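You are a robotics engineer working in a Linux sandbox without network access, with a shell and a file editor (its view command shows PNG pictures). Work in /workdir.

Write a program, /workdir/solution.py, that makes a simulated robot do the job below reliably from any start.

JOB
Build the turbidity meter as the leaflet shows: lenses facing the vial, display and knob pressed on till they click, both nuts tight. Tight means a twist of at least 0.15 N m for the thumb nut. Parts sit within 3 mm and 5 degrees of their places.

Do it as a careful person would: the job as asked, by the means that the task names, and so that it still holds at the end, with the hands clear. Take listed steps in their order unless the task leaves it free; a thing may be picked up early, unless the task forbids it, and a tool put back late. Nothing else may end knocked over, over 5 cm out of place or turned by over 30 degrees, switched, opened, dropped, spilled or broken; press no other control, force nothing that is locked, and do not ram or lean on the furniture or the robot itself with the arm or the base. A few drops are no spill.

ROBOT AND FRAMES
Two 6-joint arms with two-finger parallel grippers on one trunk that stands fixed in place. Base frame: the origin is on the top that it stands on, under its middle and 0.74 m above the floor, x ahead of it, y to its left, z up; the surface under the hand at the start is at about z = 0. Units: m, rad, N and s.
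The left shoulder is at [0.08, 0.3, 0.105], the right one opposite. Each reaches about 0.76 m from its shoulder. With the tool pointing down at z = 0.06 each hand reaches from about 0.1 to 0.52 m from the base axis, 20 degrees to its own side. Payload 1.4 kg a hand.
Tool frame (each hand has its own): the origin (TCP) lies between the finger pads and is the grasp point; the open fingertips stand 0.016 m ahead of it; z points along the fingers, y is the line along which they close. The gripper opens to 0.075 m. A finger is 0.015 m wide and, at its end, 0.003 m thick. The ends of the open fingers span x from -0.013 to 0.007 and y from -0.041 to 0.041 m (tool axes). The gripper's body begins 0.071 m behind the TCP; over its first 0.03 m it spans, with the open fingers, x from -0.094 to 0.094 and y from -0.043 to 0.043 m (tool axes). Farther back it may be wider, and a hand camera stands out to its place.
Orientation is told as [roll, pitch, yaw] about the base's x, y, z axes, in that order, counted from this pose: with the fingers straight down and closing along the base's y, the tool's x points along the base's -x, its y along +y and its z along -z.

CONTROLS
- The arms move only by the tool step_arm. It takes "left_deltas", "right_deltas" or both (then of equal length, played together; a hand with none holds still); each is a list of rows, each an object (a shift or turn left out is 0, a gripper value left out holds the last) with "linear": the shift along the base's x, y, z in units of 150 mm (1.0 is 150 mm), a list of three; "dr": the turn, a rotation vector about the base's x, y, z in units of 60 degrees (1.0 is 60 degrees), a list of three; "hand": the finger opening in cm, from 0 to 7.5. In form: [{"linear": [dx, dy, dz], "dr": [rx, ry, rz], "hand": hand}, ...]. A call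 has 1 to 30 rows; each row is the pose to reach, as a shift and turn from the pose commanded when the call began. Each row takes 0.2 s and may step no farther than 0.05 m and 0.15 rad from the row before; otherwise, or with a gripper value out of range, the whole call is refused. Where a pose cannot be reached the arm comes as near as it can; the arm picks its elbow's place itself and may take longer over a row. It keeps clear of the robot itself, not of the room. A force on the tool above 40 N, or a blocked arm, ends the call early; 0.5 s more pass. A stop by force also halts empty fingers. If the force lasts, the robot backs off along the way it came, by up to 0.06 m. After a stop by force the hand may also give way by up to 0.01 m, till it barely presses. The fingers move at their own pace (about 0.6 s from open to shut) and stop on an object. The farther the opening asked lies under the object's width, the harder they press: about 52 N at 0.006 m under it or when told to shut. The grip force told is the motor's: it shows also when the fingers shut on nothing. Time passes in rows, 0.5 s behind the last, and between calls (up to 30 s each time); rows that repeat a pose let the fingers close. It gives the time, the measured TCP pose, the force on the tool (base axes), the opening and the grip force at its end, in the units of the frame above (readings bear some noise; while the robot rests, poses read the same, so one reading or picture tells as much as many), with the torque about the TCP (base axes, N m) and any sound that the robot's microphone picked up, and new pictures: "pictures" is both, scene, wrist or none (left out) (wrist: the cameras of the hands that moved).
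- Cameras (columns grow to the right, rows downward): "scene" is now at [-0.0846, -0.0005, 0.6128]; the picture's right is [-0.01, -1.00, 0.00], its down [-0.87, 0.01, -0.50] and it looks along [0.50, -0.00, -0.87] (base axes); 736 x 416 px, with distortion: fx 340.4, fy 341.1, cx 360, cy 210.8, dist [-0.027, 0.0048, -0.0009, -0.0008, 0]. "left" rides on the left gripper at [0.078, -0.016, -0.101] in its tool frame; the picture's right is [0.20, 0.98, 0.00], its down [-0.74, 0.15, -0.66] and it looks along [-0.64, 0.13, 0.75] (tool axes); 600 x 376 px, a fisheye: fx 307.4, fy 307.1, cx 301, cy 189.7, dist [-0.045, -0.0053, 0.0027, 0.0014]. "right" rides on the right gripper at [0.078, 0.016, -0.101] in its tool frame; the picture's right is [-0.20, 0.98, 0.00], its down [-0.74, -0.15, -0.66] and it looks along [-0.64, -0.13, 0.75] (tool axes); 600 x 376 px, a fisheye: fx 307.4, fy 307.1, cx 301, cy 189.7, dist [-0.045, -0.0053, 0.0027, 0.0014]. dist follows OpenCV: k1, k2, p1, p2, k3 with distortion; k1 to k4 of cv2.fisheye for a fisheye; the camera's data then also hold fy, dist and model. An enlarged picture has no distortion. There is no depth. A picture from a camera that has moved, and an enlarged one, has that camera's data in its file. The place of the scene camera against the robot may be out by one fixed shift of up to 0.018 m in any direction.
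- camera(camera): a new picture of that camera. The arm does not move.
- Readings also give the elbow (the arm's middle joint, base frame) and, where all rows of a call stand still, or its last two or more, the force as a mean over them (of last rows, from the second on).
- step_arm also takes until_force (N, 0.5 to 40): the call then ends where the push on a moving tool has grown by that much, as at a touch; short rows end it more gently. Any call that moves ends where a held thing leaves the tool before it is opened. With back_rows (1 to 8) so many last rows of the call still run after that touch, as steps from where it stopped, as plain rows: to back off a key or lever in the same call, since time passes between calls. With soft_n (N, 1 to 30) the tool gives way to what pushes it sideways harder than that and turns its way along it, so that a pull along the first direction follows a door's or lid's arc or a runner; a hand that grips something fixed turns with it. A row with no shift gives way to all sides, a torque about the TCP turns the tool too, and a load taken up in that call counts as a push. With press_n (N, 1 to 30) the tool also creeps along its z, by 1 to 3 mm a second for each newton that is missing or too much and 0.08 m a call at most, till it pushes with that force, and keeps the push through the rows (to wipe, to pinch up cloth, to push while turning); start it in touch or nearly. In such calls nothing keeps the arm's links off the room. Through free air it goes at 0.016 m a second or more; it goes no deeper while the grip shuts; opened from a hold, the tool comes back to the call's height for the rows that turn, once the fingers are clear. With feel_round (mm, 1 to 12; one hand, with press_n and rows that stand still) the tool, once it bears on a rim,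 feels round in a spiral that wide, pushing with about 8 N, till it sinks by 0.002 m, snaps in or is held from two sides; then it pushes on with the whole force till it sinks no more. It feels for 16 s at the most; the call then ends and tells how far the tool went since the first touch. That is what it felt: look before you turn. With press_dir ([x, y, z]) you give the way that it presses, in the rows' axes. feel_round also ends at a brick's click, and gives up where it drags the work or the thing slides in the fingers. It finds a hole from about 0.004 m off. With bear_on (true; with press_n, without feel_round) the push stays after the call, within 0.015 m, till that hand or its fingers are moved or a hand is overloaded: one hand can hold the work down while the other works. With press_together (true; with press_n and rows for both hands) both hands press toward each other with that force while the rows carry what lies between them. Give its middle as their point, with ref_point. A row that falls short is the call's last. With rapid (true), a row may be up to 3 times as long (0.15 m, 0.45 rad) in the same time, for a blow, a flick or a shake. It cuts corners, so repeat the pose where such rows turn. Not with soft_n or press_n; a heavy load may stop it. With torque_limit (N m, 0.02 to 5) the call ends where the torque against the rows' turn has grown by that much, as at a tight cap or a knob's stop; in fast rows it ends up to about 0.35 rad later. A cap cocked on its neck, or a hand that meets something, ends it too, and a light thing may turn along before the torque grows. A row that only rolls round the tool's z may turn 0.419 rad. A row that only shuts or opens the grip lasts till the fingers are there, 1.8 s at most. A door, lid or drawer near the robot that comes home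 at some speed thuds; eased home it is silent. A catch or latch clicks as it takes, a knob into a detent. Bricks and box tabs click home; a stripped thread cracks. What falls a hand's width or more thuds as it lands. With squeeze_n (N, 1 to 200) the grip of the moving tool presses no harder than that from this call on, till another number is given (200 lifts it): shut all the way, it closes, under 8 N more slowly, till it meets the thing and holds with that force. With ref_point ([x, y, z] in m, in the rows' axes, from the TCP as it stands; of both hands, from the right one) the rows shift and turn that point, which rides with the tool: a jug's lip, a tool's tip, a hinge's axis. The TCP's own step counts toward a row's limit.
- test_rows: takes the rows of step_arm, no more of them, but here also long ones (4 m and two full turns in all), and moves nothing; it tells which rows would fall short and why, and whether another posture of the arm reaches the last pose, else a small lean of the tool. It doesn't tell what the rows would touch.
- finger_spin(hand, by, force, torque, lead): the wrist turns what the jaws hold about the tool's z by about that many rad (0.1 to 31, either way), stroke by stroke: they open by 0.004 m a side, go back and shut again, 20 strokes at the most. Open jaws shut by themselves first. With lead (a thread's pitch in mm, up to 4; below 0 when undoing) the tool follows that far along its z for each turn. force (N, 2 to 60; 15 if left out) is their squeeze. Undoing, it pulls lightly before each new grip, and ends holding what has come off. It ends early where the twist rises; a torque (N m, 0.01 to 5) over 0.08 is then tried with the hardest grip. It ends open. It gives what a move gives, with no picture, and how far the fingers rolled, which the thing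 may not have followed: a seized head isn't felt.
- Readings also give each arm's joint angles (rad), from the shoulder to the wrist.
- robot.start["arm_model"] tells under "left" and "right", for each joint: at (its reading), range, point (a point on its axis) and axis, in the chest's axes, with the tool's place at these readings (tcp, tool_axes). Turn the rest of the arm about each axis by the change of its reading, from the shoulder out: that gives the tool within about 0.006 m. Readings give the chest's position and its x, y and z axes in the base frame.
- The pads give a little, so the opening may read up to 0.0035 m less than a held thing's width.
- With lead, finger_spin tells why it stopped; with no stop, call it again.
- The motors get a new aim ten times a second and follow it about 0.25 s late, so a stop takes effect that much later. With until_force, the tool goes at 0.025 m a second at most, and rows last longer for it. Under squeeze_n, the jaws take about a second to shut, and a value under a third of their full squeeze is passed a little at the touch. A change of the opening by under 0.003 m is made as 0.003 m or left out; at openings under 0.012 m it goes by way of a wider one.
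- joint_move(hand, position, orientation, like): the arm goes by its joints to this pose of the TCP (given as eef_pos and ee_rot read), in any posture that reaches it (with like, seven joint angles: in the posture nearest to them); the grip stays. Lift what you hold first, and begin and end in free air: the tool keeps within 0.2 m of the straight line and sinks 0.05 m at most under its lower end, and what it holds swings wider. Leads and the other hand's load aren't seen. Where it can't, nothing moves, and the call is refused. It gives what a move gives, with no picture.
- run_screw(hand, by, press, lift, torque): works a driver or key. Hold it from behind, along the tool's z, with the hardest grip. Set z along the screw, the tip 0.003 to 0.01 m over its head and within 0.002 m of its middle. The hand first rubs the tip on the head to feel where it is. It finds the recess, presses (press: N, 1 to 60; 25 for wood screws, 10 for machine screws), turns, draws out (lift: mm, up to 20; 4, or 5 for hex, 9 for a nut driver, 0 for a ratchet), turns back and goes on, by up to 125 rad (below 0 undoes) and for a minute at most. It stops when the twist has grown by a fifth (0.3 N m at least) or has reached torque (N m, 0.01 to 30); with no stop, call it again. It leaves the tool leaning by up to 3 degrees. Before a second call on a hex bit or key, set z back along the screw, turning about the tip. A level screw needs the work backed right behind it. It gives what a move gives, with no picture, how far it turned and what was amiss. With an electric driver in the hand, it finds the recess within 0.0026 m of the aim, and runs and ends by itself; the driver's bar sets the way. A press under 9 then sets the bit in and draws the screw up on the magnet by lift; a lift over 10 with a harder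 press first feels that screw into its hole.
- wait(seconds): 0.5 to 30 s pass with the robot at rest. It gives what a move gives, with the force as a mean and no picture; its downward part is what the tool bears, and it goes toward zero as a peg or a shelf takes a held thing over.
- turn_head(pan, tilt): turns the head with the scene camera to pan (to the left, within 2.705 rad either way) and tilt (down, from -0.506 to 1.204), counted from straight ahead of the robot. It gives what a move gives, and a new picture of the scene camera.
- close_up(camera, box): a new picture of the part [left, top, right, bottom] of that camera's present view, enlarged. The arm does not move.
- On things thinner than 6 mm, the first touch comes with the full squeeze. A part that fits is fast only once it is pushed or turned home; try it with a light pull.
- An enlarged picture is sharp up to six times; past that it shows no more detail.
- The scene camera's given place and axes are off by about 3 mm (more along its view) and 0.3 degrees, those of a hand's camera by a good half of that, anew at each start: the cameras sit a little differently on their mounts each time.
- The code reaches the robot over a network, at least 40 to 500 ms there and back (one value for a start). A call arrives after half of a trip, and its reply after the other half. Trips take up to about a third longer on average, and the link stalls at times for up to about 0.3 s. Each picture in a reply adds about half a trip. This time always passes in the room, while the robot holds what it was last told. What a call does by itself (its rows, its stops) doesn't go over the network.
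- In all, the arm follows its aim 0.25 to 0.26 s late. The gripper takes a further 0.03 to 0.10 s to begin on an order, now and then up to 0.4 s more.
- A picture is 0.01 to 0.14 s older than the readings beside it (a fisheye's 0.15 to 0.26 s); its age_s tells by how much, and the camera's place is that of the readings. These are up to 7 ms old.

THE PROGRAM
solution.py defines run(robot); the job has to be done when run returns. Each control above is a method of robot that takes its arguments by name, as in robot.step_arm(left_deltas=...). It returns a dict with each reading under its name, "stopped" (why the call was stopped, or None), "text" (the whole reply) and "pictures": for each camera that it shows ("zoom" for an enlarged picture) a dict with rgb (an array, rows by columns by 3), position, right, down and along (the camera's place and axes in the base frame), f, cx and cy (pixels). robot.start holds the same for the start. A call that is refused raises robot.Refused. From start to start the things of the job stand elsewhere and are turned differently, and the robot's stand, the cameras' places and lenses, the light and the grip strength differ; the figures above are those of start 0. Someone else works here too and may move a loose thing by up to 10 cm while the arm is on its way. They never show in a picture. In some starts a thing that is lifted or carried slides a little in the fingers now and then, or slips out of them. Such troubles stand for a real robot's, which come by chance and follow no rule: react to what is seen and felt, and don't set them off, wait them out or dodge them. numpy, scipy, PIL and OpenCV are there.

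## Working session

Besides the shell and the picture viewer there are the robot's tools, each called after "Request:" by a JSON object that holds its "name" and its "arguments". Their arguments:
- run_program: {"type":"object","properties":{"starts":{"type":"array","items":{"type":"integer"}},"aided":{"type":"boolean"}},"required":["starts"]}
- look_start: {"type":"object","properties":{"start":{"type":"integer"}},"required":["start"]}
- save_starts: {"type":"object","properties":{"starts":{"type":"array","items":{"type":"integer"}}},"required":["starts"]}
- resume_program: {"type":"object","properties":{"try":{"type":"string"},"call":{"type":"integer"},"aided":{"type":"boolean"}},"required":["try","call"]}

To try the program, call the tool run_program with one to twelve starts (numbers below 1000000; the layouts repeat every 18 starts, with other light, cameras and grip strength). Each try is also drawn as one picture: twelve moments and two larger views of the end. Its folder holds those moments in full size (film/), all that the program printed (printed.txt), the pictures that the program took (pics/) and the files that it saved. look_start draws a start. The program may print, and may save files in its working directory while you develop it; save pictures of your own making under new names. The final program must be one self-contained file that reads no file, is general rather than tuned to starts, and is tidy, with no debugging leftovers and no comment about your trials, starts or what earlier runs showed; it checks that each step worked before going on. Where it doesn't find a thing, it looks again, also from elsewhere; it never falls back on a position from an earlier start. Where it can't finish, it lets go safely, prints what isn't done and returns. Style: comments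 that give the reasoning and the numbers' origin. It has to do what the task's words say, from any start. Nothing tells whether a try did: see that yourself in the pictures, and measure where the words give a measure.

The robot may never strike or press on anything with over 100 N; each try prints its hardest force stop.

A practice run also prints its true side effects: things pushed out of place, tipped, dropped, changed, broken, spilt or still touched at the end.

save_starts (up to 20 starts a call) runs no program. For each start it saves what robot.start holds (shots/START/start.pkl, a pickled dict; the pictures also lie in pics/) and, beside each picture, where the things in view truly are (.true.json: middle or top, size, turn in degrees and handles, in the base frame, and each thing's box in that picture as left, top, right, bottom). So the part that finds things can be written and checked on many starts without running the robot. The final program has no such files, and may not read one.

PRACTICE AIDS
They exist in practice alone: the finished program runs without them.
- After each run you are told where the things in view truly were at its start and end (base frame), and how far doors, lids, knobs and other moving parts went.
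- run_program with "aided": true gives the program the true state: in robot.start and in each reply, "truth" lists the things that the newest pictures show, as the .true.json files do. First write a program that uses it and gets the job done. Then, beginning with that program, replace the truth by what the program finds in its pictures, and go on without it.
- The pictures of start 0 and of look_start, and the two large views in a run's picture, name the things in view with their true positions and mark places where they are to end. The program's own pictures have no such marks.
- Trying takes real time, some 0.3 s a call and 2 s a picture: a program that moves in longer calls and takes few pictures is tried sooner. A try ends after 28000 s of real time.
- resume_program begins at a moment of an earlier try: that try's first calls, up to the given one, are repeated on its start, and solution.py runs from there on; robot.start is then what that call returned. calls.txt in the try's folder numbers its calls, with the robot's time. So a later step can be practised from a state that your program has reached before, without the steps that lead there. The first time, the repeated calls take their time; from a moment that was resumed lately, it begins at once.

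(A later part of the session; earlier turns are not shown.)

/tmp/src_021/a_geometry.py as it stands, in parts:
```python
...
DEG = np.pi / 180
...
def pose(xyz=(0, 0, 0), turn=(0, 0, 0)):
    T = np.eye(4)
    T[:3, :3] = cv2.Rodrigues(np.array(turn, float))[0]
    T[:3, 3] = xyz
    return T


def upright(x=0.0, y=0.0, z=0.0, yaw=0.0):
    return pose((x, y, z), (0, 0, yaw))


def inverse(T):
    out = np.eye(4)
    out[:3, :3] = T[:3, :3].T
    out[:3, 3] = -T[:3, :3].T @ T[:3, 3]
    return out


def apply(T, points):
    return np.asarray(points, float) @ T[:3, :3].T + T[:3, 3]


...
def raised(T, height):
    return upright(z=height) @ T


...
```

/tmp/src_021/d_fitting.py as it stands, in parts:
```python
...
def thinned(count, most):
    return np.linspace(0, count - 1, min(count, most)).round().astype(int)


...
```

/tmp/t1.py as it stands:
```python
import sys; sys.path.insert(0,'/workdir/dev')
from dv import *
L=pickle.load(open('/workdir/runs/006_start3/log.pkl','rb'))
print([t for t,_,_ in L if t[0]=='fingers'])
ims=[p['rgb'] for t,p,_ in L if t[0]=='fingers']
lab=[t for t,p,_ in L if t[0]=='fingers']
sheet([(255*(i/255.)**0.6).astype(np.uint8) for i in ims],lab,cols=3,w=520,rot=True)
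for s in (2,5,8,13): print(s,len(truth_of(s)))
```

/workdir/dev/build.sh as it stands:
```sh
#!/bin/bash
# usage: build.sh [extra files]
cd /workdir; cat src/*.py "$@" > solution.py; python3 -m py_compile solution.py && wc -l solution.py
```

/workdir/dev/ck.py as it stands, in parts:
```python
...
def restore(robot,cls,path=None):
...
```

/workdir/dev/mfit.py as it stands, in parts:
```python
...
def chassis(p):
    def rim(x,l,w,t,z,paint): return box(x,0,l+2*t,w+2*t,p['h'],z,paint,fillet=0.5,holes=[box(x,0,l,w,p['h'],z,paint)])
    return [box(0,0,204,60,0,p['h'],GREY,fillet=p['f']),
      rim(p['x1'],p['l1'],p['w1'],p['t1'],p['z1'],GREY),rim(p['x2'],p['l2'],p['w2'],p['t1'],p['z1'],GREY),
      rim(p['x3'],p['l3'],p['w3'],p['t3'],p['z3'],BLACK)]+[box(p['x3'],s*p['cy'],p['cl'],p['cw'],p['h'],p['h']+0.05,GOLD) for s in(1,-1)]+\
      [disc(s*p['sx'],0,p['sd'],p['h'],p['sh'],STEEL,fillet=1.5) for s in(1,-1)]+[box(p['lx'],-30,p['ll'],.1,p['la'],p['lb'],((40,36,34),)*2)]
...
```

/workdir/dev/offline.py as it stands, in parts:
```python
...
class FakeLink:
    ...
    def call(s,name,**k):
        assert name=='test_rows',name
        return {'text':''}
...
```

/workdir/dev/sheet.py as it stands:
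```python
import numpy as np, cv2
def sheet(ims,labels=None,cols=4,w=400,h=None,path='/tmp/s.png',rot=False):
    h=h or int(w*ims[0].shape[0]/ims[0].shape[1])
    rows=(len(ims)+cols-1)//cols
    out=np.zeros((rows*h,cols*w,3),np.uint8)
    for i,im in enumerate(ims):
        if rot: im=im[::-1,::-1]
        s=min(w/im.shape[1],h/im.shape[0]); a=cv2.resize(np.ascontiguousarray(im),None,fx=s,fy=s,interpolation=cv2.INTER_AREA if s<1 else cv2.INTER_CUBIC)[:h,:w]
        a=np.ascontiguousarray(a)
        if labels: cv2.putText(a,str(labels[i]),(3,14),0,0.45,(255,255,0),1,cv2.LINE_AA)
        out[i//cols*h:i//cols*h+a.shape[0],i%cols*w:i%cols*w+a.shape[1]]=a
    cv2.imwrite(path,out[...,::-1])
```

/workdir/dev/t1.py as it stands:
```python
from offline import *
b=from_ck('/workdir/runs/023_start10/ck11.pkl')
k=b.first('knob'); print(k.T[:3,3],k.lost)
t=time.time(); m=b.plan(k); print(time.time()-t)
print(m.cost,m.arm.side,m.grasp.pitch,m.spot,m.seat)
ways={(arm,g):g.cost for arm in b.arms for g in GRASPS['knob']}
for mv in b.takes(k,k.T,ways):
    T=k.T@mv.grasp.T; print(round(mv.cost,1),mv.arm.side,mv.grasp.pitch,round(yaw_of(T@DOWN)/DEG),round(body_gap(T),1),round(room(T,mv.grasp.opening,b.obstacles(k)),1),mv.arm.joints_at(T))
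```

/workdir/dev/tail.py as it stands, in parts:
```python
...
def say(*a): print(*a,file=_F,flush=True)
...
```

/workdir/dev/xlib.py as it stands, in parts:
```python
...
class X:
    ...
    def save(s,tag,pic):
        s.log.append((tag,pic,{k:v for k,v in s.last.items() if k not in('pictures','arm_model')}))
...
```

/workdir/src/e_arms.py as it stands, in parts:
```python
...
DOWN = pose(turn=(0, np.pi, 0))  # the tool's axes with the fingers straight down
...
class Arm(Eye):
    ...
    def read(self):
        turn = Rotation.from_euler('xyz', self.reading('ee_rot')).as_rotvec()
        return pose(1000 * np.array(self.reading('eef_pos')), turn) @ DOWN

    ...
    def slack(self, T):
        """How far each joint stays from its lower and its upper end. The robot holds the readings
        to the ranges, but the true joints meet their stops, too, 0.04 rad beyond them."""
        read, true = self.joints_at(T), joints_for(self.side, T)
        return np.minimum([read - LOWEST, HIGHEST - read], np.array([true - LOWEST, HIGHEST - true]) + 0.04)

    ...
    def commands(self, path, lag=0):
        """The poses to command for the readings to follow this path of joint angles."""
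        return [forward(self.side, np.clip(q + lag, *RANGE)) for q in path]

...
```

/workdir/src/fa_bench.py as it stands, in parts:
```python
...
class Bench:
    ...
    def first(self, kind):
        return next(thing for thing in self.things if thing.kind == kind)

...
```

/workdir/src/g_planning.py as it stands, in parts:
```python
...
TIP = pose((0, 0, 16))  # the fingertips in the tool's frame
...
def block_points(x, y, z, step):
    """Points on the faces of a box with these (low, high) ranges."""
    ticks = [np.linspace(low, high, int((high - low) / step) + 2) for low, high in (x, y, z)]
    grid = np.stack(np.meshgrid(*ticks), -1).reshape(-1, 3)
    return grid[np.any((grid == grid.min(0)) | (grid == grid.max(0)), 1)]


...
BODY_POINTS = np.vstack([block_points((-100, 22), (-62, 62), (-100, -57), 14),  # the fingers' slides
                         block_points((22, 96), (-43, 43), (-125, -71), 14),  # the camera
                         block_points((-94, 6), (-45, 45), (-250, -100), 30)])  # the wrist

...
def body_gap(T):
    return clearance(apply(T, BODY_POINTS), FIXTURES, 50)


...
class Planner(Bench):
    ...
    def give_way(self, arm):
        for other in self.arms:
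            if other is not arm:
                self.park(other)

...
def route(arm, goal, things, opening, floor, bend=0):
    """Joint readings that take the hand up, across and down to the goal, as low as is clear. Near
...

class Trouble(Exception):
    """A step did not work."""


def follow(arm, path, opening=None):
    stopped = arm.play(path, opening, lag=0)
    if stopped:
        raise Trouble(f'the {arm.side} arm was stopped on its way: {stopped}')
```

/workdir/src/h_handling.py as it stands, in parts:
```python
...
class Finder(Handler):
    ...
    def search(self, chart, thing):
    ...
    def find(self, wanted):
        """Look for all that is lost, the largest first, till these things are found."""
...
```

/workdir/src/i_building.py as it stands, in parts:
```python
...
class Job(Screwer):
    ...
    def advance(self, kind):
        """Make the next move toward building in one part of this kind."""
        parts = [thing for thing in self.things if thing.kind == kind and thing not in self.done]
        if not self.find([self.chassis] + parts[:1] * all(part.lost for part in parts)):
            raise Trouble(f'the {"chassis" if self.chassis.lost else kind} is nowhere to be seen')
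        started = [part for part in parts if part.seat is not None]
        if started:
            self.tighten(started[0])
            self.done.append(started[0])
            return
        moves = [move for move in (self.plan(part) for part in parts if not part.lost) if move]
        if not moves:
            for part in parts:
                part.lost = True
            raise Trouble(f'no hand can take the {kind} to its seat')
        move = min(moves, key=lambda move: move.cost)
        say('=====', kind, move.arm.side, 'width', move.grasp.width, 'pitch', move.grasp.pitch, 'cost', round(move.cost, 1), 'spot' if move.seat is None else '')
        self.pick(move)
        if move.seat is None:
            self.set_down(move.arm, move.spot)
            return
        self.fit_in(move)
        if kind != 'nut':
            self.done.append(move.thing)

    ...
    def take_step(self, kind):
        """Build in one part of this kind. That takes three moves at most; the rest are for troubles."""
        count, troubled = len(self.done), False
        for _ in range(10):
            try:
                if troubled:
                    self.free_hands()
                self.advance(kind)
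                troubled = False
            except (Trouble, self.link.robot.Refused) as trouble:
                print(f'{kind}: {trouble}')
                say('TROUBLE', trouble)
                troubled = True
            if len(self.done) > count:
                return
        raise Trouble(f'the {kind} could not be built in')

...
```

```bash
cd /workdir; cat > dev/e9.py <<'E'
def run(robot):
    b,_=restore(robot,Job)
    k=b.first('knob')
    for arm in b.arms:
        b.give_way(arm)
        for pitch in (0,-20,20,-28,28,-36,36,-42,42,-47):
            for yaw in range(0,360,15):
                z=4+4*abs(np.sin(pitch*DEG))
                T=upright(*k.T[:2,3],z,yaw*DEG)@pose(turn=(0,pitch*DEG,0))@DOWN@inverse(TIP)
                low=apply(T,BODY_POINTS)[:,2].min()
                up=max(0,3-low); T=raised(T,up)
                sl=min(arm.slack(raised(T,h)).min() for h in (0,15))
                if sl<-0.03: continue
                path=route(arm,T,[],0,T[2,3]+30,60)
                asked=thinned(len(path),30)
                text=b.link.call('test_rows',**{f'{arm.side}_deltas':arm.rows(arm.commands([path[i] for i in asked]))})['text']
                short=re.search(r'fall short: row ([\d, ]+)',text)
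                rows=[int(r) for r in re.findall(r'\d+',short.group(1))] if short else []
                say('X',arm.side,pitch,yaw,'tip',round(z+up,1),'slack',round(sl,2),'gap',round(body_gap(T),1),'OK' if len(asked) not in rows else 'no',len(rows),text[text.find('('):][:90] if rows else '')
E
dev/build.sh dev/tail.py dev/ck.py dev/e9.py
```

```text
2174 solution.py
```

Request:
{"name": "resume_program", "arguments": {"try": "023_start10", "call": 803}}

```text
start 10: the program ran to its end; ended at 1427 s after 118 calls; force stops 0; side effects: none; picture: runs/026_start10/film.png
truly, at the start (base frame, m): meter chassis middle [0.169, -0.074, 0.032], turned 3.0 degrees; optics block middle [0.117, 0.032, 0.01], turned 27.0 degrees; lamp card middle [0.233, 0.156, 0.017], turned -53.0 degrees; beam sensor card middle [0.335, 0.15, 0.017], turned -73.0 degrees; scatter sensor card middle [0.206, 0.213, 0.017], turned -89.0 degrees; main board middle [0.312, -0.214, 0.025], turned -29.0 degrees; battery pack middle [0.266, 0.21, 0.011], turned 102.0 degrees; meter cover middle [0.358, -0.02, 0.023], turned -99.0 degrees; measuring vial middle [0.412, 0.137, 0.031], turned 51.0 degrees; light hood middle [0.267, 0.102, 0.017], turned 115.0 degrees; display module middle [0.274, -0.289, 0.007], turned 154.0 degrees; thumb nut middle [0.211, -0.287, 0.009], turned 168.0 degrees; thumb nut middle [0.204, -0.368, 0.009], turned 52.0 degrees; reading knob middle [0.127, -0.257, 0.009], turned 72.0 degrees; knurled rotor nut middle [0.32, -0.505, 0.007], turned 90.0 degrees; meter leaflet middle [0.572, -0.084, 0.133], turned -91.0 degrees
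truly, at the end (base frame, m): meter chassis middle [0.171, -0.075, 0.032], turned 3.0 degrees; main board middle [0.188, -0.073, 0.037], turned 3.0 degrees; meter cover middle [0.171, -0.074, 0.035], turned 3.0 degrees; measuring vial middle [0.124, -0.083, 0.046], turned -101.0 degrees; light hood middle [0.267, 0.102, 0.017], turned 115.0 degrees; display module middle [0.178, -0.074, 0.04], turned 4.0 degrees; thumb nut middle [0.08, -0.08, 0.06], turned 95.0 degrees; thumb nut middle [0.262, -0.069, 0.06], turned 38.0 degrees; reading knob middle [0.127, -0.257, 0.009], turned 72.0 degrees; pump rotor middle [0.225, -0.61, 0.016], turned -84.0 degrees; rotor plate middle [0.23, -0.52, 0.004], turned -95.0 degrees; nylon roller middle [0.31, -0.63, 0.009], turned -90.0 degrees; nylon roller middle [0.31, -0.57, 0.009], turned -90.0 degrees; knurled rotor nut middle [0.32, -0.505, 0.007], turned 90.0 degrees; nylon roller middle [0.37, -0.63, 0.009], turned -90.0 degrees; nylon roller middle [0.37, -0.57, 0.009], turned -90.0 degrees
```

```bash
cd /workdir; grep "^X" runs/026_start10/log.txt | awk '$10>0 || $11=="OK"' | sed "s/the arm would meet the robot's body/BODY/" | cut -c1-130; echo; grep -c "^X" runs/026_start10/log.txt;  grep "^X" runs/026_start10/log.txt | awk '$10==0' | sed "s/the arm would meet the robot's body/BODY/" | awk '{print $2,$3,$4,$11,$(NF-8),$(NF-7),$(NF-6),$(NF-5),$(NF-4)}' | head -0
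```

```text
X left 28 30 tip 5.9 slack 0.03 gap 0.0 OK 0 
X left 36 30 tip 6.4 slack 0.15 gap 10.0 OK 0 
X left -42 225 tip 6.7 slack 0.55 gap 9.7 no 1 (row 20: BODY; short by 0.018 m and 0.0 rad; no clear postu
X left -42 240 tip 6.7 slack 0.82 gap 2.7 no 2 (row 21: BODY; short by 0.007 m and 0.0 rad; no clear postu
X left 42 30 tip 15.7 slack 0.16 gap 23.4 OK 0 
X left -47 210 tip 13.9 slack -0.0 gap 21.7 OK 0 
X left -47 225 tip 13.9 slack 0.66 gap 20.3 no 1 (row 19: BODY; short by 0.015 m and 0.0 rad; no clear postu
X left -47 240 tip 13.9 slack 0.88 gap 13.3 no 1 (row 22: BODY; short by 0.02 m and 0.0 rad; no clear postur
X left -47 255 tip 13.9 slack 1.07 gap 2.0 no 1 (row 24: BODY; short by 0.023 m and 0.0 rad; no clear postu
X right 20 0 tip 5.4 slack 0.16 gap 0.0 OK 2 (row 27: BODY; short by 0.009 m and 0.122 rad; another post
X right 28 0 tip 5.9 slack 0.22 gap 0.0 OK 1 (row 28: BODY; short by 0.026 m and 0.175 rad; another post
X right 36 0 tip 6.4 slack 0.28 gap 0.0 OK 0 
X right 36 15 tip 6.4 slack 0.27 gap 6.5 OK 0 
X right 36 30 tip 6.4 slack 0.26 gap 10.0 no 1 (row 30: BODY; short by 0.025 m and 0.0 rad; no clear postu
X right 36 45 tip 6.4 slack 0.27 gap 8.5 no 2 (row 29: BODY; short by 0.017 m and 0.0 rad; no clear postu
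X right 36 60 tip 6.4 slack 0.27 gap 1.9 no 3 (row 28: BODY; short by 0.02 m and 0.332 rad; no clear post
X right 42 0 tip 15.7 slack 0.21 gap 10.7 OK 0 
X right 42 15 tip 15.7 slack 0.19 gap 19.9 OK 0 
X right 42 30 tip 15.7 slack 0.19 gap 23.4 OK 0 
X right 42 45 tip 15.7 slack 0.19 gap 21.9 no 2 (row 29: BODY; short by 0.006 m and 0.017 rad; no clear pos
X right 42 60 tip 15.7 slack 0.2 gap 15.2 no 2 (row 29: BODY; short by 0.02 m and 0.052 rad; no clear post
X right 42 75 tip 15.7 slack 0.22 gap 4.4 no 2 (row 29: BODY; short by 0.046 m and 0.733 rad; no clear pos
X right 42 345 tip 15.7 slack 0.23 gap 0.3 no 5 (row 26: BODY; short by 0.011 m and 0.035 rad; another post

115
```

```bash
cd /workdir; ls runs/024_start10/pics | head -20; cat dev/show.py; python3 - <<'E'
from PIL import Image
a=Image.open('runs/025_start10/film.png'); print(a.size)
import os; print(os.listdir('runs/023_start10/film'))
E
```

```text
869_left.json
869_left.png
886_left.json
886_left.png
904_left.json
904_left.png
916_zoom.json
916_zoom.png
919_left.json
919_left.png
930_left.json
930_left.png
938_left.json
938_left.png
955_left.json
955_left.png
import sys,cv2,glob
sys.path.insert(0,'/workdir/dev')
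from sheet import sheet
# usage: show.py cols width run:num,num ...
cols,w=int(sys.argv[1]),int(sys.argv[2]); ims=[];lab=[]
for a in sys.argv[3:]:
    r,ns=a.split(':'); d=sorted(glob.glob(f'/workdir/runs/{r}'))[-1]
    for n in ns.split(','):
        f=f'{d}/fit{int(n):03d}.jpg' if n.isdigit() else sorted(glob.glob(f'{d}/{n}'))[-1]
        im=cv2.imread(f)
        if im is None: continue
        ims.append(im[...,::-1]); lab.append(r+':'+n)
sheet(ims,lab,cols=cols,w=w,h=int(w*max(i.shape[0]/i.shape[1] for i in ims).__format__('.2f').__float__()) if 0 else int(w*min(1,max(i.shape[0]/i.shape[1] for i in ims))))
(1280, 1000)
['10_1382s.png', '06_796s.png', '07_1092s.png', '00_0s.png', '11_1386s.png', '02_133s.png', '04_457s.png', '05_636s.png', '03_239s.png', '08_1370s.png', '09_1379s.png', '01_74s.png']
```

```bash
cd /workdir; python3 - <<'E'
from PIL import Image
import glob
fs=['runs/023_start10/film/00_0s.png','runs/023_start10/film/03_239s.png']
ims=[Image.open(f) for f in fs]; print([i.size for i in ims])
z=Image.open('runs/024_start10/pics/916_zoom.png'); print(z.size)
W=Image.new('RGB',(1400,1000)); 
for k,i in enumerate(ims): W.paste(i.resize((700,int(700*i.size[1]/i.size[0]))),(700*k,0))
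W.paste(z,(0,540)); W.save('/tmp/s.png')
E
```

```text
[(640, 400), (640, 400)]
(736, 416)
```

View /tmp/s.png

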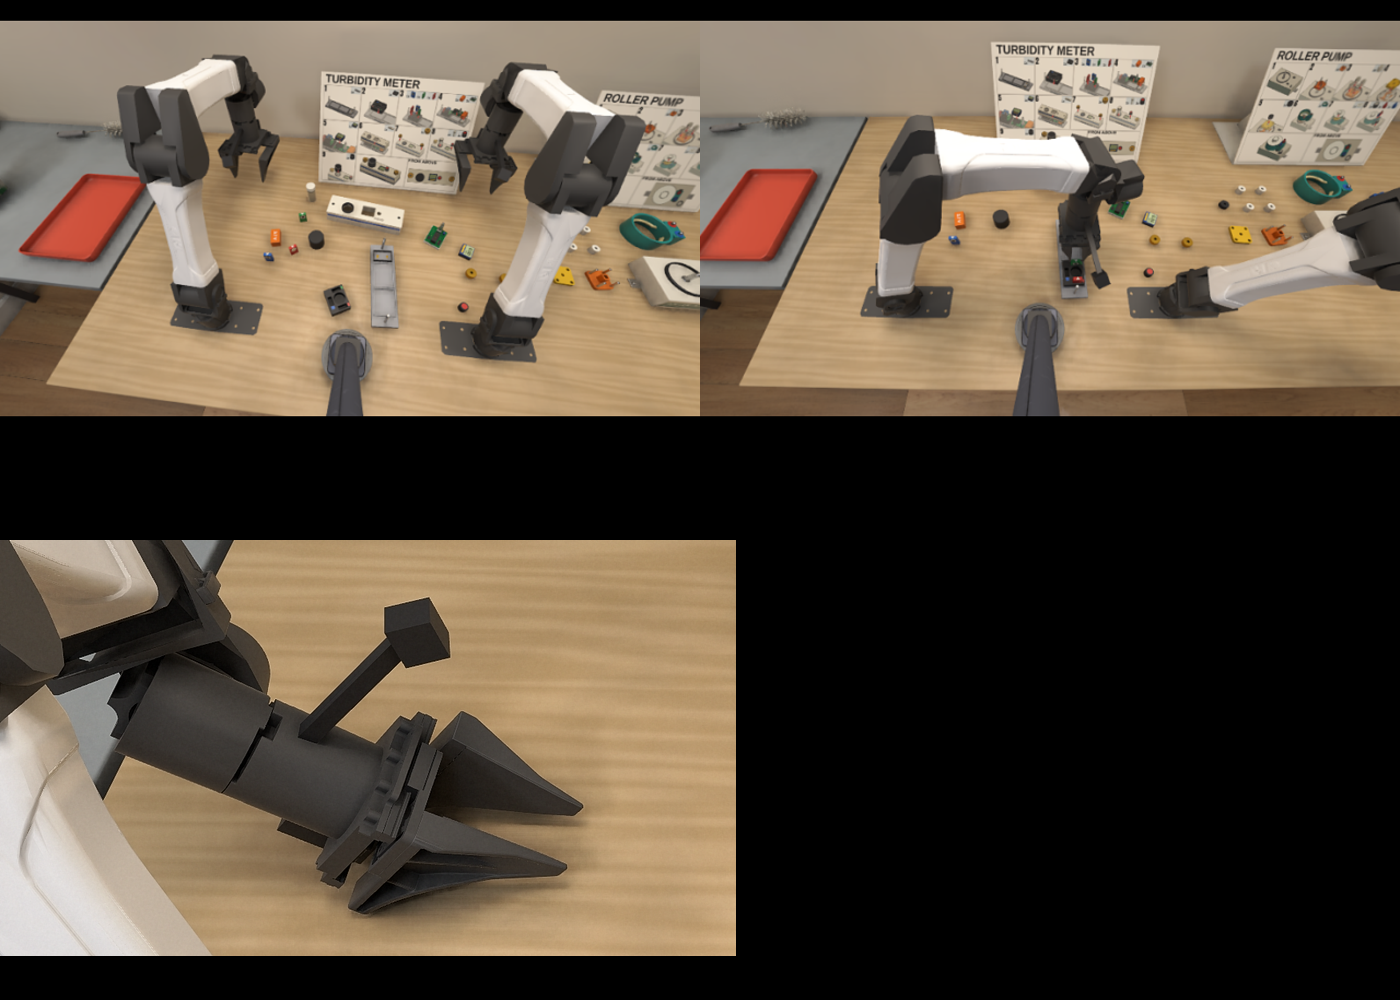

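```bash
cd /workdir; python3 - <<'E'
p='src/g_planning.py'; s=open(p).read()
s=s.replace('''                         block_points((22, 96), (-43, 43), (-125, -71), 14),  # the camera
''','''                         block_points((6, 94), (-30, 30), (-122, -87), 14),  # either hand's camera
''')
open(p,'w').write(s)
E
cd dev; python3 t1.py
```

```text
[ 125.8  -256.99    0.  ] False
6.49398398399353
8.653124248519475 right 36 [[   0.5     0.87    0.    170.  ]
 [  -0.87    0.5     0.   -150.  ]
 [   0.      0.      1.      0.  ]
 [   0.      0.      0.      1.  ]] None
3.8 right 36 20 19.0 3.6 [ 0.46  0.18  2.39  1.14  0.06 -0.1 ]
4.5 right 36 40 20.6 2.6 [ 0.7   0.19  2.38  1.14 -0.   -0.01]
4.9 right 36 0 9.9 1.9 [ 0.22  0.16  2.42  1.13  0.12 -0.19]
```

```bash
cd /workdir; python3 - <<'E'
p='src/g_planning.py'; s=open(p).read()
s=s.replace('''class Trouble(Exception):
    """A step did not work."""
''','''class Trouble(Exception):
    """A step did not work."""


class Impasse(Trouble):
    """All ways have been tried; only a change on the table can help."""
''')
open(p,'w').write(s)
p='src/i_building.py'; s=open(p).read()
s=s.replace("raise Trouble(f'the {\"chassis\" if self.chassis.lost else kind} is nowhere to be seen')","raise Impasse(f'the {\"chassis\" if self.chassis.lost else kind} is nowhere to be seen')")
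s=s.replace("raise Trouble(f'no hand can take the {kind} to its seat')","raise Impasse(f'no hand can take the {kind} to its seat')")
s=s.replace('''        count, troubled = len(self.done), False
        for _ in range(10):
            try:
''','''        count, troubled, patience = len(self.done), False, 14
        while patience > 0:
            patience -= 1
            try:
''')
s=s.replace('''                troubled = True
            if len''','''                troubled = True
                patience -= 4 * isinstance(trouble, Impasse)
            if len''')
open(p,'w').write(s)
E
dev/build.sh dev/tail.py dev/ck.py; df -h /workdir | tail -1; du -sh runs
```

```text
2161 solution.py
/dev/vda        252G  7.8G   74G  10% /
5.8G	runs
```

Request:
{"name": "run_program", "arguments": {"starts": [28,31,34,35,22,19,20,23,26,29,30,33]}}

```text
start 28: the program ran to its end; ended at 1564 s after 837 calls; force stops 0; side effects: none; picture: runs/027_start28/film.png
truly, at the start (base frame, m): meter chassis middle [0.169, -0.074, 0.032], turned 3.0 degrees; optics block middle [0.117, 0.032, 0.01], turned 27.0 degrees; lamp card middle [0.233, 0.156, 0.017], turned -53.0 degrees; beam sensor card middle [0.335, 0.15, 0.017], turned -73.0 degrees; scatter sensor card middle [0.206, 0.213, 0.017], turned -89.0 degrees; main board middle [0.312, -0.214, 0.025], turned -29.0 degrees; battery pack middle [0.266, 0.21, 0.011], turned 102.0 degrees; meter cover middle [0.358, -0.02, 0.023], turned -99.0 degrees; measuring vial middle [0.412, 0.137, 0.031], turned 51.0 degrees; light hood middle [0.267, 0.102, 0.017], turned 115.0 degrees; display module middle [0.274, -0.289, 0.007], turned 154.0 degrees; thumb nut middle [0.211, -0.287, 0.009], turned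 168.0 degrees; thumb nut middle [0.204, -0.368, 0.009], turned 52.0 degrees; reading knob middle [0.127, -0.257, 0.009], turned 72.0 degrees; knurled rotor nut middle [0.32, -0.505, 0.007], turned 90.0 degrees; meter leaflet middle [0.572, -0.084, 0.133], turned -91.0 degrees
truly, at the end (base frame, m): meter chassis middle [0.169, -0.074, 0.032], turned 3.0 degrees; main board middle [0.187, -0.073, 0.037], turned 4.0 degrees; meter cover middle [0.168, -0.074, 0.035], turned 3.0 degrees; measuring vial middle [0.121, -0.083, 0.046], turned -7.0 degrees; light hood middle [0.121, -0.082, 0.068], turned 175.0 degrees; display module middle [0.177, -0.074, 0.04], turned 4.0 degrees; thumb nut middle [0.26, -0.069, 0.06], turned 138.0 degrees; thumb nut middle [0.078, -0.079, 0.06], turned 75.0 degrees; reading knob middle [0.207, -0.072, 0.061], turned 117.0 degrees; pump rotor middle [0.225, -0.61, 0.016], turned -84.0 degrees; rotor plate middle [0.23, -0.52, 0.004], turned -95.0 degrees; nylon roller middle [0.31, -0.63, 0.009], turned -90.0 degrees; nylon roller middle [0.31, -0.57, 0.009], turned -90.0 degrees; knurled rotor nut middle [0.32, -0.505, 0.007], turned 90.0 degrees; nylon roller middle [0.37, -0.63, 0.009], turned -90.0 degrees; nylon roller middle [0.37, -0.57, 0.009], turned -90.0 degrees
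The meter is built.

start 31: the program ran to its end; ended at 1511 s after 705 calls; force stops 0; side effects: none; picture: runs/027_start31/film.png
truly, at the start (base frame, m): meter chassis middle [0.275, 0.079, 0.032], turned -8.0 degrees; optics block middle [0.245, 0.362, 0.01], turned -139.0 degrees; lamp card middle [0.365, 0.173, 0.017], turned -65.0 degrees; beam sensor card middle [0.424, 0.266, 0.017], turned -115.0 degrees; scatter sensor card middle [0.31, 0.237, 0.017], turned -71.0 degrees; main board middle [0.388, -0.295, 0.025], turned 56.0 degrees; battery pack middle [0.182, -0.102, 0.011], turned 168.0 degrees; meter cover middle [0.451, 0.029, 0.023], turned 80.0 degrees; measuring vial middle [0.325, 0.162, 0.031], turned -75.0 degrees; light hood middle [0.445, 0.176, 0.017], turned -103.0 degrees; display module middle [0.187, -0.251, 0.007], turned -76.0 degrees; thumb nut middle [0.403, -0.141, 0.009], turned 18.0 degrees; thumb nut middle [0.353, -0.099, 0.009], turned -74.0 degrees; reading knob middle [0.47, -0.239, 0.009], turned -147.0 degrees; knurled rotor nut middle [0.37, -0.455, 0.007], turned 90.0 degrees; rotor plate middle [0.28, -0.47, 0.004], turned -95.0 degrees
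truly, at the end (base frame, m): meter chassis middle [0.274, 0.079, 0.032], turned -8.0 degrees; main board middle [0.292, 0.076, 0.037], turned -8.0 degrees; meter cover middle [0.273, 0.079, 0.035], turned -9.0 degrees; light hood middle [0.225, 0.08, 0.068], turned 134.0 degrees; display module middle [0.282, 0.078, 0.04], turned -8.0 degrees; thumb nut middle [0.184, 0.093, 0.06], turned -136.0 degrees; thumb nut middle [0.365, 0.066, 0.06], turned 117.0 degrees; reading knob middle [0.311, 0.073, 0.061], turned 81.0 degrees; pump rotor middle [0.275, -0.56, 0.016], turned -84.0 degrees; rotor plate middle [0.28, -0.47, 0.004], turned -95.0 degrees; nylon roller middle [0.36, -0.58, 0.009], turned -90.0 degrees; nylon roller middle [0.36, -0.52, 0.009], turned -90.0 degrees
knob: the knob is not where it was
The meter is built.

start 34: the program ran to its end; ended at 1276 s after 736 calls; force stops 0; side effects: none; picture: runs/027_start34/film.png
truly, at the start (base frame, m): meter chassis middle [0.304, 0.079, 0.032], turned 14.0 degrees; optics block middle [0.456, 0.279, 0.01], turned 170.0 degrees; lamp card middle [0.397, 0.228, 0.017], turned -58.0 degrees; beam sensor card middle [0.286, 0.284, 0.017], turned -121.0 degrees; scatter sensor card middle [0.472, 0.223, 0.017], turned -105.0 degrees; main board middle [0.114, 0.017, 0.025], turned -36.0 degrees; battery pack middle [0.402, -0.035, 0.011], turned -72.0 degrees; meter cover middle [0.402, -0.254, 0.023], turned 1.0 degrees; measuring vial middle [0.45, 0.17, 0.031], turned -60.0 degrees; light hood middle [0.217, 0.212, 0.017], turned 129.0 degrees; display module middle [0.244, -0.141, 0.007], turned 149.0 degrees; thumb nut middle [0.244, -0.289, 0.009], turned -9.0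 degrees; thumb nut middle [0.119, -0.107, 0.009], turned -6.0 degrees; reading knob middle [0.391, -0.141, 0.009], turned 158.0 degrees; knurled rotor nut middle [0.37, -0.455, 0.007], turned 90.0 degrees; rotor plate middle [0.28, -0.47, 0.004], turned -95.0 degrees
truly, at the end (base frame, m): meter chassis middle [0.303, 0.079, 0.032], turned 14.0 degrees; main board middle [0.321, 0.083, 0.037], turned 14.0 degrees; meter cover middle [0.303, 0.079, 0.035], turned 14.0 degrees; light hood middle [0.257, 0.062, 0.068], turned 26.0 degrees; display module middle [0.311, 0.081, 0.04], turned 14.0 degrees; thumb nut middle [0.391, 0.1, 0.06], turned 125.0 degrees; thumb nut middle [0.214, 0.058, 0.06], turned -31.0 degrees; reading knob middle [0.34, 0.088, 0.061], turned 152.0 degrees; pump rotor middle [0.275, -0.56, 0.016], turned -84.0 degrees; rotor plate middle [0.28, -0.47, 0.004], turned -95.0 degrees
The meter is built.

start 35: the program ran to its end; ended at 1462 s after 850 calls; force stops 0; side effects: none; picture: runs/027_start35/film.png
truly, at the start (base frame, m): meter chassis middle [0.301, -0.015, 0.032], turned -83.0 degrees; optics block middle [0.189, -0.162, 0.01], turned 62.0 degrees; lamp card middle [0.292, 0.152, 0.017], turned -89.0 degrees; beam sensor card middle [0.29, 0.203, 0.017], turned -83.0 degrees; scatter sensor card middle [0.469, 0.124, 0.017], turned -117.0 degrees; main board middle [0.346, -0.374, 0.025], turned -142.0 degrees; battery pack middle [0.206, -0.037, 0.011], turned -144.0 degrees; meter cover middle [0.433, -0.068, 0.023], turned 68.0 degrees; measuring vial middle [0.426, 0.131, 0.031], turned 87.0 degrees; light hood middle [0.502, 0.255, 0.017], turned 88.0 degrees; display module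 middle [0.308, -0.224, 0.007], turned 119.0 degrees; thumb nut middle [0.052, -0.146, 0.009], turned 28.0 degrees; thumb nut middle [0.443, -0.318, 0.009], turned -69.0 degrees; reading knob middle [0.398, -0.203, 0.009], turned -131.0 degrees; knurled rotor nut middle [0.37, -0.555, 0.007], turned 90.0 degrees; rotor plate middle [0.28, -0.57, 0.004], turned -95.0 degrees
truly, at the end (base frame, m): meter chassis middle [0.3, -0.015, 0.032], turned -83.0 degrees; main board middle [0.303, -0.033, 0.037], turned -83.0 degrees; meter cover middle [0.301, -0.015, 0.035], turned -83.0 degrees; light hood middle [0.289, 0.032, 0.068], turned 125.0 degrees; display module middle [0.301, -0.023, 0.04], turned -83.0 degrees; thumb nut middle [0.29, 0.075, 0.06], turned 4.0 degrees; thumb nut middle [0.311, -0.106, 0.06], turned 44.0 degrees; reading knob middle [0.305, -0.052, 0.061], turned -154.0 degrees; pump rotor middle [0.275, -0.66, 0.016], turned -84.0 degrees; rotor plate middle [0.28, -0.57, 0.004], turned -95.0 degrees
cover: the right arm was stopped on its way: stopped in row 5 (right hand): the held thing left the tool; the commanded pose is now the measured one
The meter is built.

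start 22: the program ran to its end; ended at 1580 s after 847 calls; force stops 0; side effects: none; picture: runs/027_start22/film.png
truly, at the start (base frame, m): meter chassis middle [0.243, 0.356, 0.032], turned -105.0 degrees; optics block middle [0.125, 0.185, 0.01], turned 169.0 degrees; lamp card middle [0.406, 0.222, 0.017], turned -109.0 degrees; beam sensor card middle [0.367, 0.169, 0.017], turned -67.0 degrees; scatter sensor card middle [0.493, 0.272, 0.017], turned -48.0 degrees; main board middle [0.127, -0.014, 0.025], turned 0.0 degrees; battery pack middle [0.309, 0.145, 0.011], turned -8.0 degrees; meter cover middle [0.375, -0.024, 0.023], turned -93.0 degrees; measuring vial middle [0.209, 0.217, 0.031], turned -168.0 degrees; light hood middle [0.46, 0.165, 0.017], turned 102.0 degrees; display module middle [0.401, -0.166, 0.007], turned -73.0 degrees; thumb nut middle [0.263, 0.031, 0.009], turned -134.0 degrees; thumb nut middle [0.241, -0.21, 0.009], turned -151.0 degrees; reading knob middle [0.197, -0.108, 0.009], turned -144.0 degrees; knurled rotor nut middle [0.37, -0.455, 0.007], turned 90.0 degrees; rotor plate middle [0.28, -0.47, 0.004], turned -95.0 degrees
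truly, at the end (base frame, m): meter chassis middle [0.243, 0.355, 0.032], turned -105.0 degrees; meter cover middle [0.243, 0.356, 0.035], turned -105.0 degrees; light hood middle [0.25, 0.404, 0.068], turned -113.0 degrees; display module middle [0.241, 0.347, 0.04], turned -105.0 degrees; thumb nut middle [0.219, 0.267, 0.06], turned -90.0 degrees; thumb nut middle [0.267, 0.443, 0.06], turned -30.0 degrees; reading knob middle [0.233, 0.319, 0.061], turned -9.0 degrees; pump rotor middle [0.275, -0.56, 0.016], turned -84.0 degrees; rotor plate middle [0.28, -0.47, 0.004], turned -95.0 degrees
nut: the nut is not where it was
The meter is built.

start 19: the program ran to its end; ended at 1374 s after 845 calls; force stops 0; side effects: none; picture: runs/027_start19/film.png
truly, at the start (base frame, m): meter chassis middle [0.169, 0.059, 0.032], turned -173.0 degrees; optics block middle [0.212, 0.246, 0.01], turned -148.0 degrees; lamp card middle [0.354, 0.188, 0.017], turned -86.0 degrees; beam sensor card middle [0.398, 0.205, 0.017], turned -110.0 degrees; scatter sensor card middle [0.279, 0.274, 0.017], turned -119.0 degrees; main board middle [0.314, -0.284, 0.025], turned -171.0 degrees; battery pack middle [0.215, -0.079, 0.011], turned -67.0 degrees; meter cover middle [0.448, 0.053, 0.023], turned -100.0 degrees; measuring vial middle [0.152, 0.143, 0.031], turned 38.0 degrees; light hood middle [0.525, 0.27, 0.017], turned -16.0 degrees; display module middle [0.323, -0.061, 0.007], turned 41.0 degrees; thumb nut middle [0.287, -0.203, 0.009], turned -1.0 degrees; thumb nut middle [0.36, -0.182, 0.009], turned 111.0 degrees; reading knob middle [0.349, 0.02, 0.009], turned -155.0 degrees; knurled rotor nut middle [0.37, -0.455, 0.007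], turned 90.0 degrees; rotor plate middle [0.28, -0.47, 0.004], turned -95.0 degrees
truly, at the end (base frame, m): meter chassis middle [0.167, 0.059, 0.032], turned -173.0 degrees; main board middle [0.149, 0.056, 0.037], turned -173.0 degrees; meter cover middle [0.167, 0.058, 0.035], turned -174.0 degrees; light hood middle [0.214, 0.069, 0.068], turned -156.0 degrees; display module middle [0.159, 0.058, 0.04], turned -173.0 degrees; thumb nut middle [0.077, 0.048, 0.06], turned -43.0 degrees; thumb nut middle [0.258, 0.069, 0.06], turned 136.0 degrees; reading knob middle [0.13, 0.054, 0.061], turned -88.0 degrees; pump rotor middle [0.275, -0.56, 0.016], turned -84.0 degrees; rotor plate middle [0.28, -0.47, 0.004], turned -95.0 degrees
nut: the nut is not where it was
The meter is built.

start 20: the program ran to its end; ended at 1182 s after 638 calls; force stops 0; side effects: none; picture: runs/027_start20/film.png
truly, at the start (base frame, m): meter chassis middle [0.252, -0.018, 0.032], turned 22.0 degrees; optics block middle [0.173, 0.249, 0.01], turned 110.0 degrees; lamp card middle [0.36, 0.083, 0.017], turned -115.0 degrees; beam sensor card middle [0.333, 0.127, 0.017], turned -113.0 degrees; scatter sensor card middle [0.354, 0.217, 0.017], turned -108.0 degrees; main board middle [0.245, -0.477, 0.025], turned -4.0 degrees; battery pack middle [0.362, -0.189, 0.011], turned 2.0 degrees; meter cover middle [0.44, -0.002, 0.023], turned -97.0 degrees; measuring vial middle [0.178, 0.116, 0.031], turned -26.0 degrees; light hood middle [0.452, 0.206, 0.017], turned -105.0 degrees; display module middle [0.44, -0.267, 0.007], turned 66.0 degrees; thumb nut middle [0.227, -0.149, 0.009], turned 134.0 degrees; thumb nut middle [0.46,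 -0.21, 0.009], turned -141.0 degrees; reading knob middle [0.271, -0.184, 0.009], turned 101.0 degrees; knurled rotor nut middle [0.37, -0.555, 0.007], turned 90.0 degrees; rotor plate middle [0.28, -0.57, 0.004], turned -95.0 degrees
truly, at the end (base frame, m): meter chassis middle [0.252, -0.018, 0.032], turned 23.0 degrees; main board middle [0.268, -0.012, 0.037], turned 23.0 degrees; meter cover middle [0.252, -0.018, 0.035], turned 23.0 degrees; light hood middle [0.211, -0.042, 0.068], turned -174.0 degrees; display module middle [0.259, -0.016, 0.04], turned 23.0 degrees; thumb nut middle [0.168, -0.053, 0.06], turned 79.0 degrees; thumb nut middle [0.336, 0.017, 0.06], turned 64.0 degrees; reading knob middle [0.286, -0.004, 0.061], turned 45.0 degrees; pump rotor middle [0.275, -0.66, 0.016], turned -84.0 degrees; rotor plate middle [0.28, -0.57, 0.004], turned -95.0 degrees; nylon roller middle [0.36, -0.68, 0.009], turned -90.0 degrees; nylon roller middle [0.36, -0.62, 0.009], turned -90.0 degrees; knurled rotor nut middle [0.37, -0.555, 0.007], turned 90.0 degrees
The meter is built.

start 23: the program ran to its end; ended at 1526 s after 786 calls; force stops 0; side effects: none; picture: runs/027_start23/film.png
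truly, at the start (base frame, m): meter chassis middle [0.192, 0.017, 0.032], turned -169.0 degrees; optics block middle [0.188, 0.254, 0.01], turned 16.0 degrees; lamp card middle [0.378, 0.191, 0.017], turned -66.0 degrees; beam sensor card middle [0.44, 0.209, 0.017], turned -94.0 degrees; scatter sensor card middle [0.49, 0.191, 0.017], turned -70.0 degrees; main board middle [0.374, -0.236, 0.025], turned 177.0 degrees; battery pack middle [0.28, -0.338, 0.011], turned 142.0 degrees; meter cover middle [0.405, 0.05, 0.023], turned -90.0 degrees; measuring vial middle [0.144, 0.128, 0.031], turned -16.0 degrees; light hood middle [0.31, 0.247, 0.017], turned 106.0 degrees; display module middle [0.306, 0.154, 0.007], turned 15.0 degrees; thumb nut middle [0.342, -0.041, 0.009], turned 52.0 degrees; thumb nut middle [0.392, -0.141, 0.009], turned 19.0 degrees; reading knob middle [0.481, -0.037, 0.009], turned 174.0 degrees; knurled rotor nut middle [0.37, -0.455, 0.007], turned 90.0 degrees; rotor plate middle [0.28, -0.47, 0.004], turned -95.0 degrees
truly, at the end (base frame, m): meter chassis middle [0.191, 0.019, 0.032], turned -170.0 degrees; main board middle [0.174, 0.016, 0.037], turned -170.0 degrees; meter cover middle [0.192, 0.018, 0.035], turned -170.0 degrees; light hood middle [0.238, 0.032, 0.068], turned -162.0 degrees; display module middle [0.184, 0.017, 0.04], turned -170.0 degrees; thumb nut middle [0.102, 0.003, 0.06], turned -97.0 degrees; thumb nut middle [0.281, 0.035, 0.06], turned 49.0 degrees; reading knob middle [0.155, 0.012, 0.061], turned 104.0 degrees; pump rotor middle [0.275, -0.56, 0.016], turned -84.0 degrees; rotor plate middle [0.28, -0.47, 0.004], turned -95.0 degrees; nylon roller middle [0.36, -0.58, 0.009], turned -90.0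 degrees
board: the right arm was stopped on its way: stopped in row 12 (right hand): the held thing left the tool; the commanded pose is now the measured one
The meter is built.

start 26: the program ran to its end; ended at 1269 s after 638 calls; force stops 0; side effects: none; picture: runs/027_start26/film.png
truly, at the start (base frame, m): meter chassis middle [0.201, -0.05, 0.032], turned 162.0 degrees; optics block middle [0.267, 0.132, 0.01], turned 166.0 degrees; lamp card middle [0.475, 0.135, 0.017], turned -76.0 degrees; beam sensor card middle [0.377, 0.275, 0.017], turned -88.0 degrees; scatter sensor card middle [0.23, 0.192, 0.017], turned -56.0 degrees; main board middle [0.368, -0.294, 0.025], turned 154.0 degrees; battery pack middle [0.36, 0.147, 0.011], turned -64.0 degrees; meter cover middle [0.388, 0.006, 0.023], turned -100.0 degrees; measuring vial middle [0.292, 0.301, 0.031], turned -11.0 degrees; light hood middle [0.259, 0.378, 0.017], turned 137.0 degrees; display module middle [0.169, 0.076, 0.007], turned -9.0 degrees; thumb nut middle [0.283, 0.061, 0.009], turned 139.0 degrees; thumb nut middle [0.433, -0.147, 0.009], turned 131.0 degrees; reading knob middle [0.303, -0.171, 0.009], turned 5.0 degrees; knurled rotor nut middle [0.37, -0.455, 0.007], turned 90.0 degrees; rotor plate middle [0.28, -0.47, 0.004], turned -95.0 degrees
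truly, at the end (base frame, m): meter chassis middle [0.2, -0.049, 0.032], turned 162.0 degrees; main board middle [0.183, -0.043, 0.037], turned 162.0 degrees; meter cover middle [0.2, -0.05, 0.035], turned 162.0 degrees; light hood middle [0.248, -0.06, 0.068], turned 1.0 degrees; display module middle [0.192, -0.046, 0.04], turned 161.0 degrees; thumb nut middle [0.287, -0.077, 0.06], turned 180.0 degrees; thumb nut middle [0.114, -0.021, 0.06], turned 144.0 degrees; reading knob middle [0.164, -0.037, 0.061], turned 68.0 degrees; pump rotor middle [0.275, -0.56, 0.016], turned -84.0 degrees; rotor plate middle [0.28, -0.47, 0.004], turned -95.0 degrees; nylon roller middle [0.36, -0.58, 0.009], turned -90.0 degrees
The meter is built.

start 29: the program ran to its end; ended at 1308 s after 666 calls; force stops 0; side effects: none; picture: runs/027_start29/film.png
truly, at the start (base frame, m): meter chassis middle [0.193, -0.039, 0.032], turned -155.0 degrees; optics block middle [0.09, 0.114, 0.01], turned 59.0 degrees; lamp card middle [0.255, 0.069, 0.017], turned -66.0 degrees; beam sensor card middle [0.354, 0.001, 0.017], turned -133.0 degrees; scatter sensor card middle [0.403, 0.104, 0.017], turned -82.0 degrees; main board middle [0.145, -0.213, 0.025], turned -69.0 degrees; battery pack middle [0.289, -0.163, 0.011], turned -1.0 degrees; meter cover middle [0.397, -0.178, 0.023], turned -92.0 degrees; measuring vial middle [0.293, 0.119, 0.031], turned -143.0 degrees; light hood middle [0.475, -0.156, 0.017], turned 161.0 degrees; display module middle [0.32, -0.282, 0.007], turned -15.0 degrees; thumb nut middle [0.462, -0.264, 0.009], turned -79.0 degrees; thumb nut middle [0.24, -0.229, 0.009], turned 90.0 degrees; reading knob middle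 [0.133, -0.5, 0.009], turned 51.0 degrees; meter leaflet middle [0.619, -0.15, 0.133], turned -90.0 degrees; knurled rotor nut middle [0.37, -0.655, 0.007], turned 90.0 degrees
truly, at the end (base frame, m): meter chassis middle [0.193, -0.039, 0.032], turned -155.0 degrees; main board middle [0.176, -0.046, 0.037], turned -155.0 degrees; meter cover middle [0.192, -0.038, 0.035], turned -155.0 degrees; measuring vial middle [0.234, -0.013, 0.046], turned 42.0 degrees; light hood middle [0.233, -0.012, 0.068], turned 138.0 degrees; display module middle [0.185, -0.042, 0.04], turned -155.0 degrees; thumb nut middle [0.276, 0.0, 0.06], turned 82.0 degrees; thumb nut middle [0.111, -0.078, 0.06], turned -125.0 degrees; reading knob middle [0.159, -0.055, 0.061], turned 118.0 degrees; rotor plate middle [0.28, -0.67, 0.004], turned -95.0 degrees; pump rotor middle [0.275, -0.76, 0.016], turned -84.0 degrees; nylon roller middle [0.36, -0.72, 0.009], turned -90.0 degrees
The meter is built.

start 30: the program ran to its end; ended at 1296 s after 712 calls; force stops 0; side effects: none; picture: runs/027_start30/film.png
truly, at the start (base frame, m): meter chassis middle [0.238, 0.07, 0.032], turned 17.0 degrees; optics block middle [0.177, -0.053, 0.01], turned 169.0 degrees; lamp card middle [0.41, 0.003, 0.017], turned -113.0 degrees; beam sensor card middle [0.405, 0.108, 0.017], turned -107.0 degrees; scatter sensor card middle [0.287, 0.186, 0.017], turned -58.0 degrees; main board middle [0.214, -0.245, 0.025], turned 64.0 degrees; battery pack middle [0.266, -0.09, 0.011], turned -179.0 degrees; meter cover middle [0.378, -0.17, 0.023], turned -85.0 degrees; measuring vial middle [0.224, 0.209, 0.031], turned 8.0 degrees; light hood middle [0.286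, 0.295, 0.017], turned 158.0 degrees; display module middle [0.272, -0.389, 0.007], turned 164.0 degrees; thumb nut middle [0.467, -0.261, 0.009], turned 15.0 degrees; thumb nut middle [0.518, -0.281, 0.009], turned -147.0 degrees; reading knob middle [0.075, -0.052, 0.009], turned -145.0 degrees; knurled rotor nut middle [0.37, -0.555, 0.007], turned 90.0 degrees; meter leaflet middle [0.568, 0.032, 0.133], turned -91.0 degrees
truly, at the end (base frame, m): meter chassis middle [0.238, 0.07, 0.032], turned 17.0 degrees; main board middle [0.254, 0.075, 0.037], turned 17.0 degrees; meter cover middle [0.238, 0.07, 0.035], turned 17.0 degrees; light hood middle [0.194, 0.05, 0.068], turned 52.0 degrees; display module middle [0.245, 0.072, 0.04], turned 17.0 degrees; thumb nut middle [0.151, 0.043, 0.06], turned 53.0 degrees; thumb nut middle [0.325, 0.096, 0.06], turned -132.0 degrees; reading knob middle [0.273, 0.081, 0.061], turned -48.0 degrees; pump rotor middle [0.275, -0.66, 0.016], turned -84.0 degrees; rotor plate middle [0.28, -0.57, 0.004], turned -95.0 degrees; nylon roller middle [0.36, -0.68, 0.009], turned -90.0 degrees
cover: the cover is not where it was
The meter is built.

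start 33: the program ran to its end; ended at 1469 s after 927 calls; force stops 0; side effects: none; picture: runs/027_start33/film.png
truly, at the start (base frame, m): meter chassis middle [0.139, -0.144, 0.032], turned -6.0 degrees; optics block middle [0.146, 0.11, 0.01], turned 117.0 degrees; lamp card middle [0.317, 0.03, 0.017], turned -55.0 degrees; beam sensor card middle [0.354, -0.02, 0.017], turned -96.0 degrees; scatter sensor card middle [0.325, 0.164, 0.017], turned -87.0 degrees; main board middle [0.389, -0.35, 0.025], turned -53.0 degrees; battery pack middle [0.339, -0.511, 0.011], turned 126.0 degrees; meter cover middle [0.405, -0.15, 0.023], turned -90.0 degrees; measuring vial middle [0.48, -0.162, 0.031], turned 27.0 degrees; light hood middle [0.268, 0.164, 0.017], turned 82.0 degrees; display module middle [0.244, -0.225, 0.007], turned -4.0 degrees; thumb nut middle [0.19, -0.304, 0.009], turned -92.0 degrees; thumb nut middle [0.341, -0.277, 0.009], turned -115.0 degrees; reading knob middle [0.326, -0.195, 0.009], turned 20.0 degrees; meter leaflet middle [0.623, -0.213, 0.133], turned -89.0 degrees; knurled rotor nut middle [0.37, -0.655, 0.007], turned 90.0 degrees
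truly, at the end (base frame, m): meter chassis middle [0.139, -0.147, 0.032], turned -5.0 degrees; main board middle [0.157, -0.149, 0.037], turned -5.0 degrees; meter cover middle [0.14, -0.147, 0.035], turned -5.0 degrees; light hood middle [0.092, -0.149, 0.068], turned 17.0 degrees; display module middle [0.147, -0.148, 0.04], turned -5.0 degrees; thumb nut middle [0.049, -0.138, 0.06], turned -51.0 degrees; thumb nut middle [0.23, -0.155, 0.06], turned -162.0 degrees; reading knob middle [0.176, -0.151, 0.061], turned 155.0 degrees; pump rotor middle [0.275, -0.76, 0.016], turned -84.0 degrees; rotor plate middle [0.28, -0.67, 0.004], turned -95.0 degrees
hood: the hood is not where it was
The meter is built.
```

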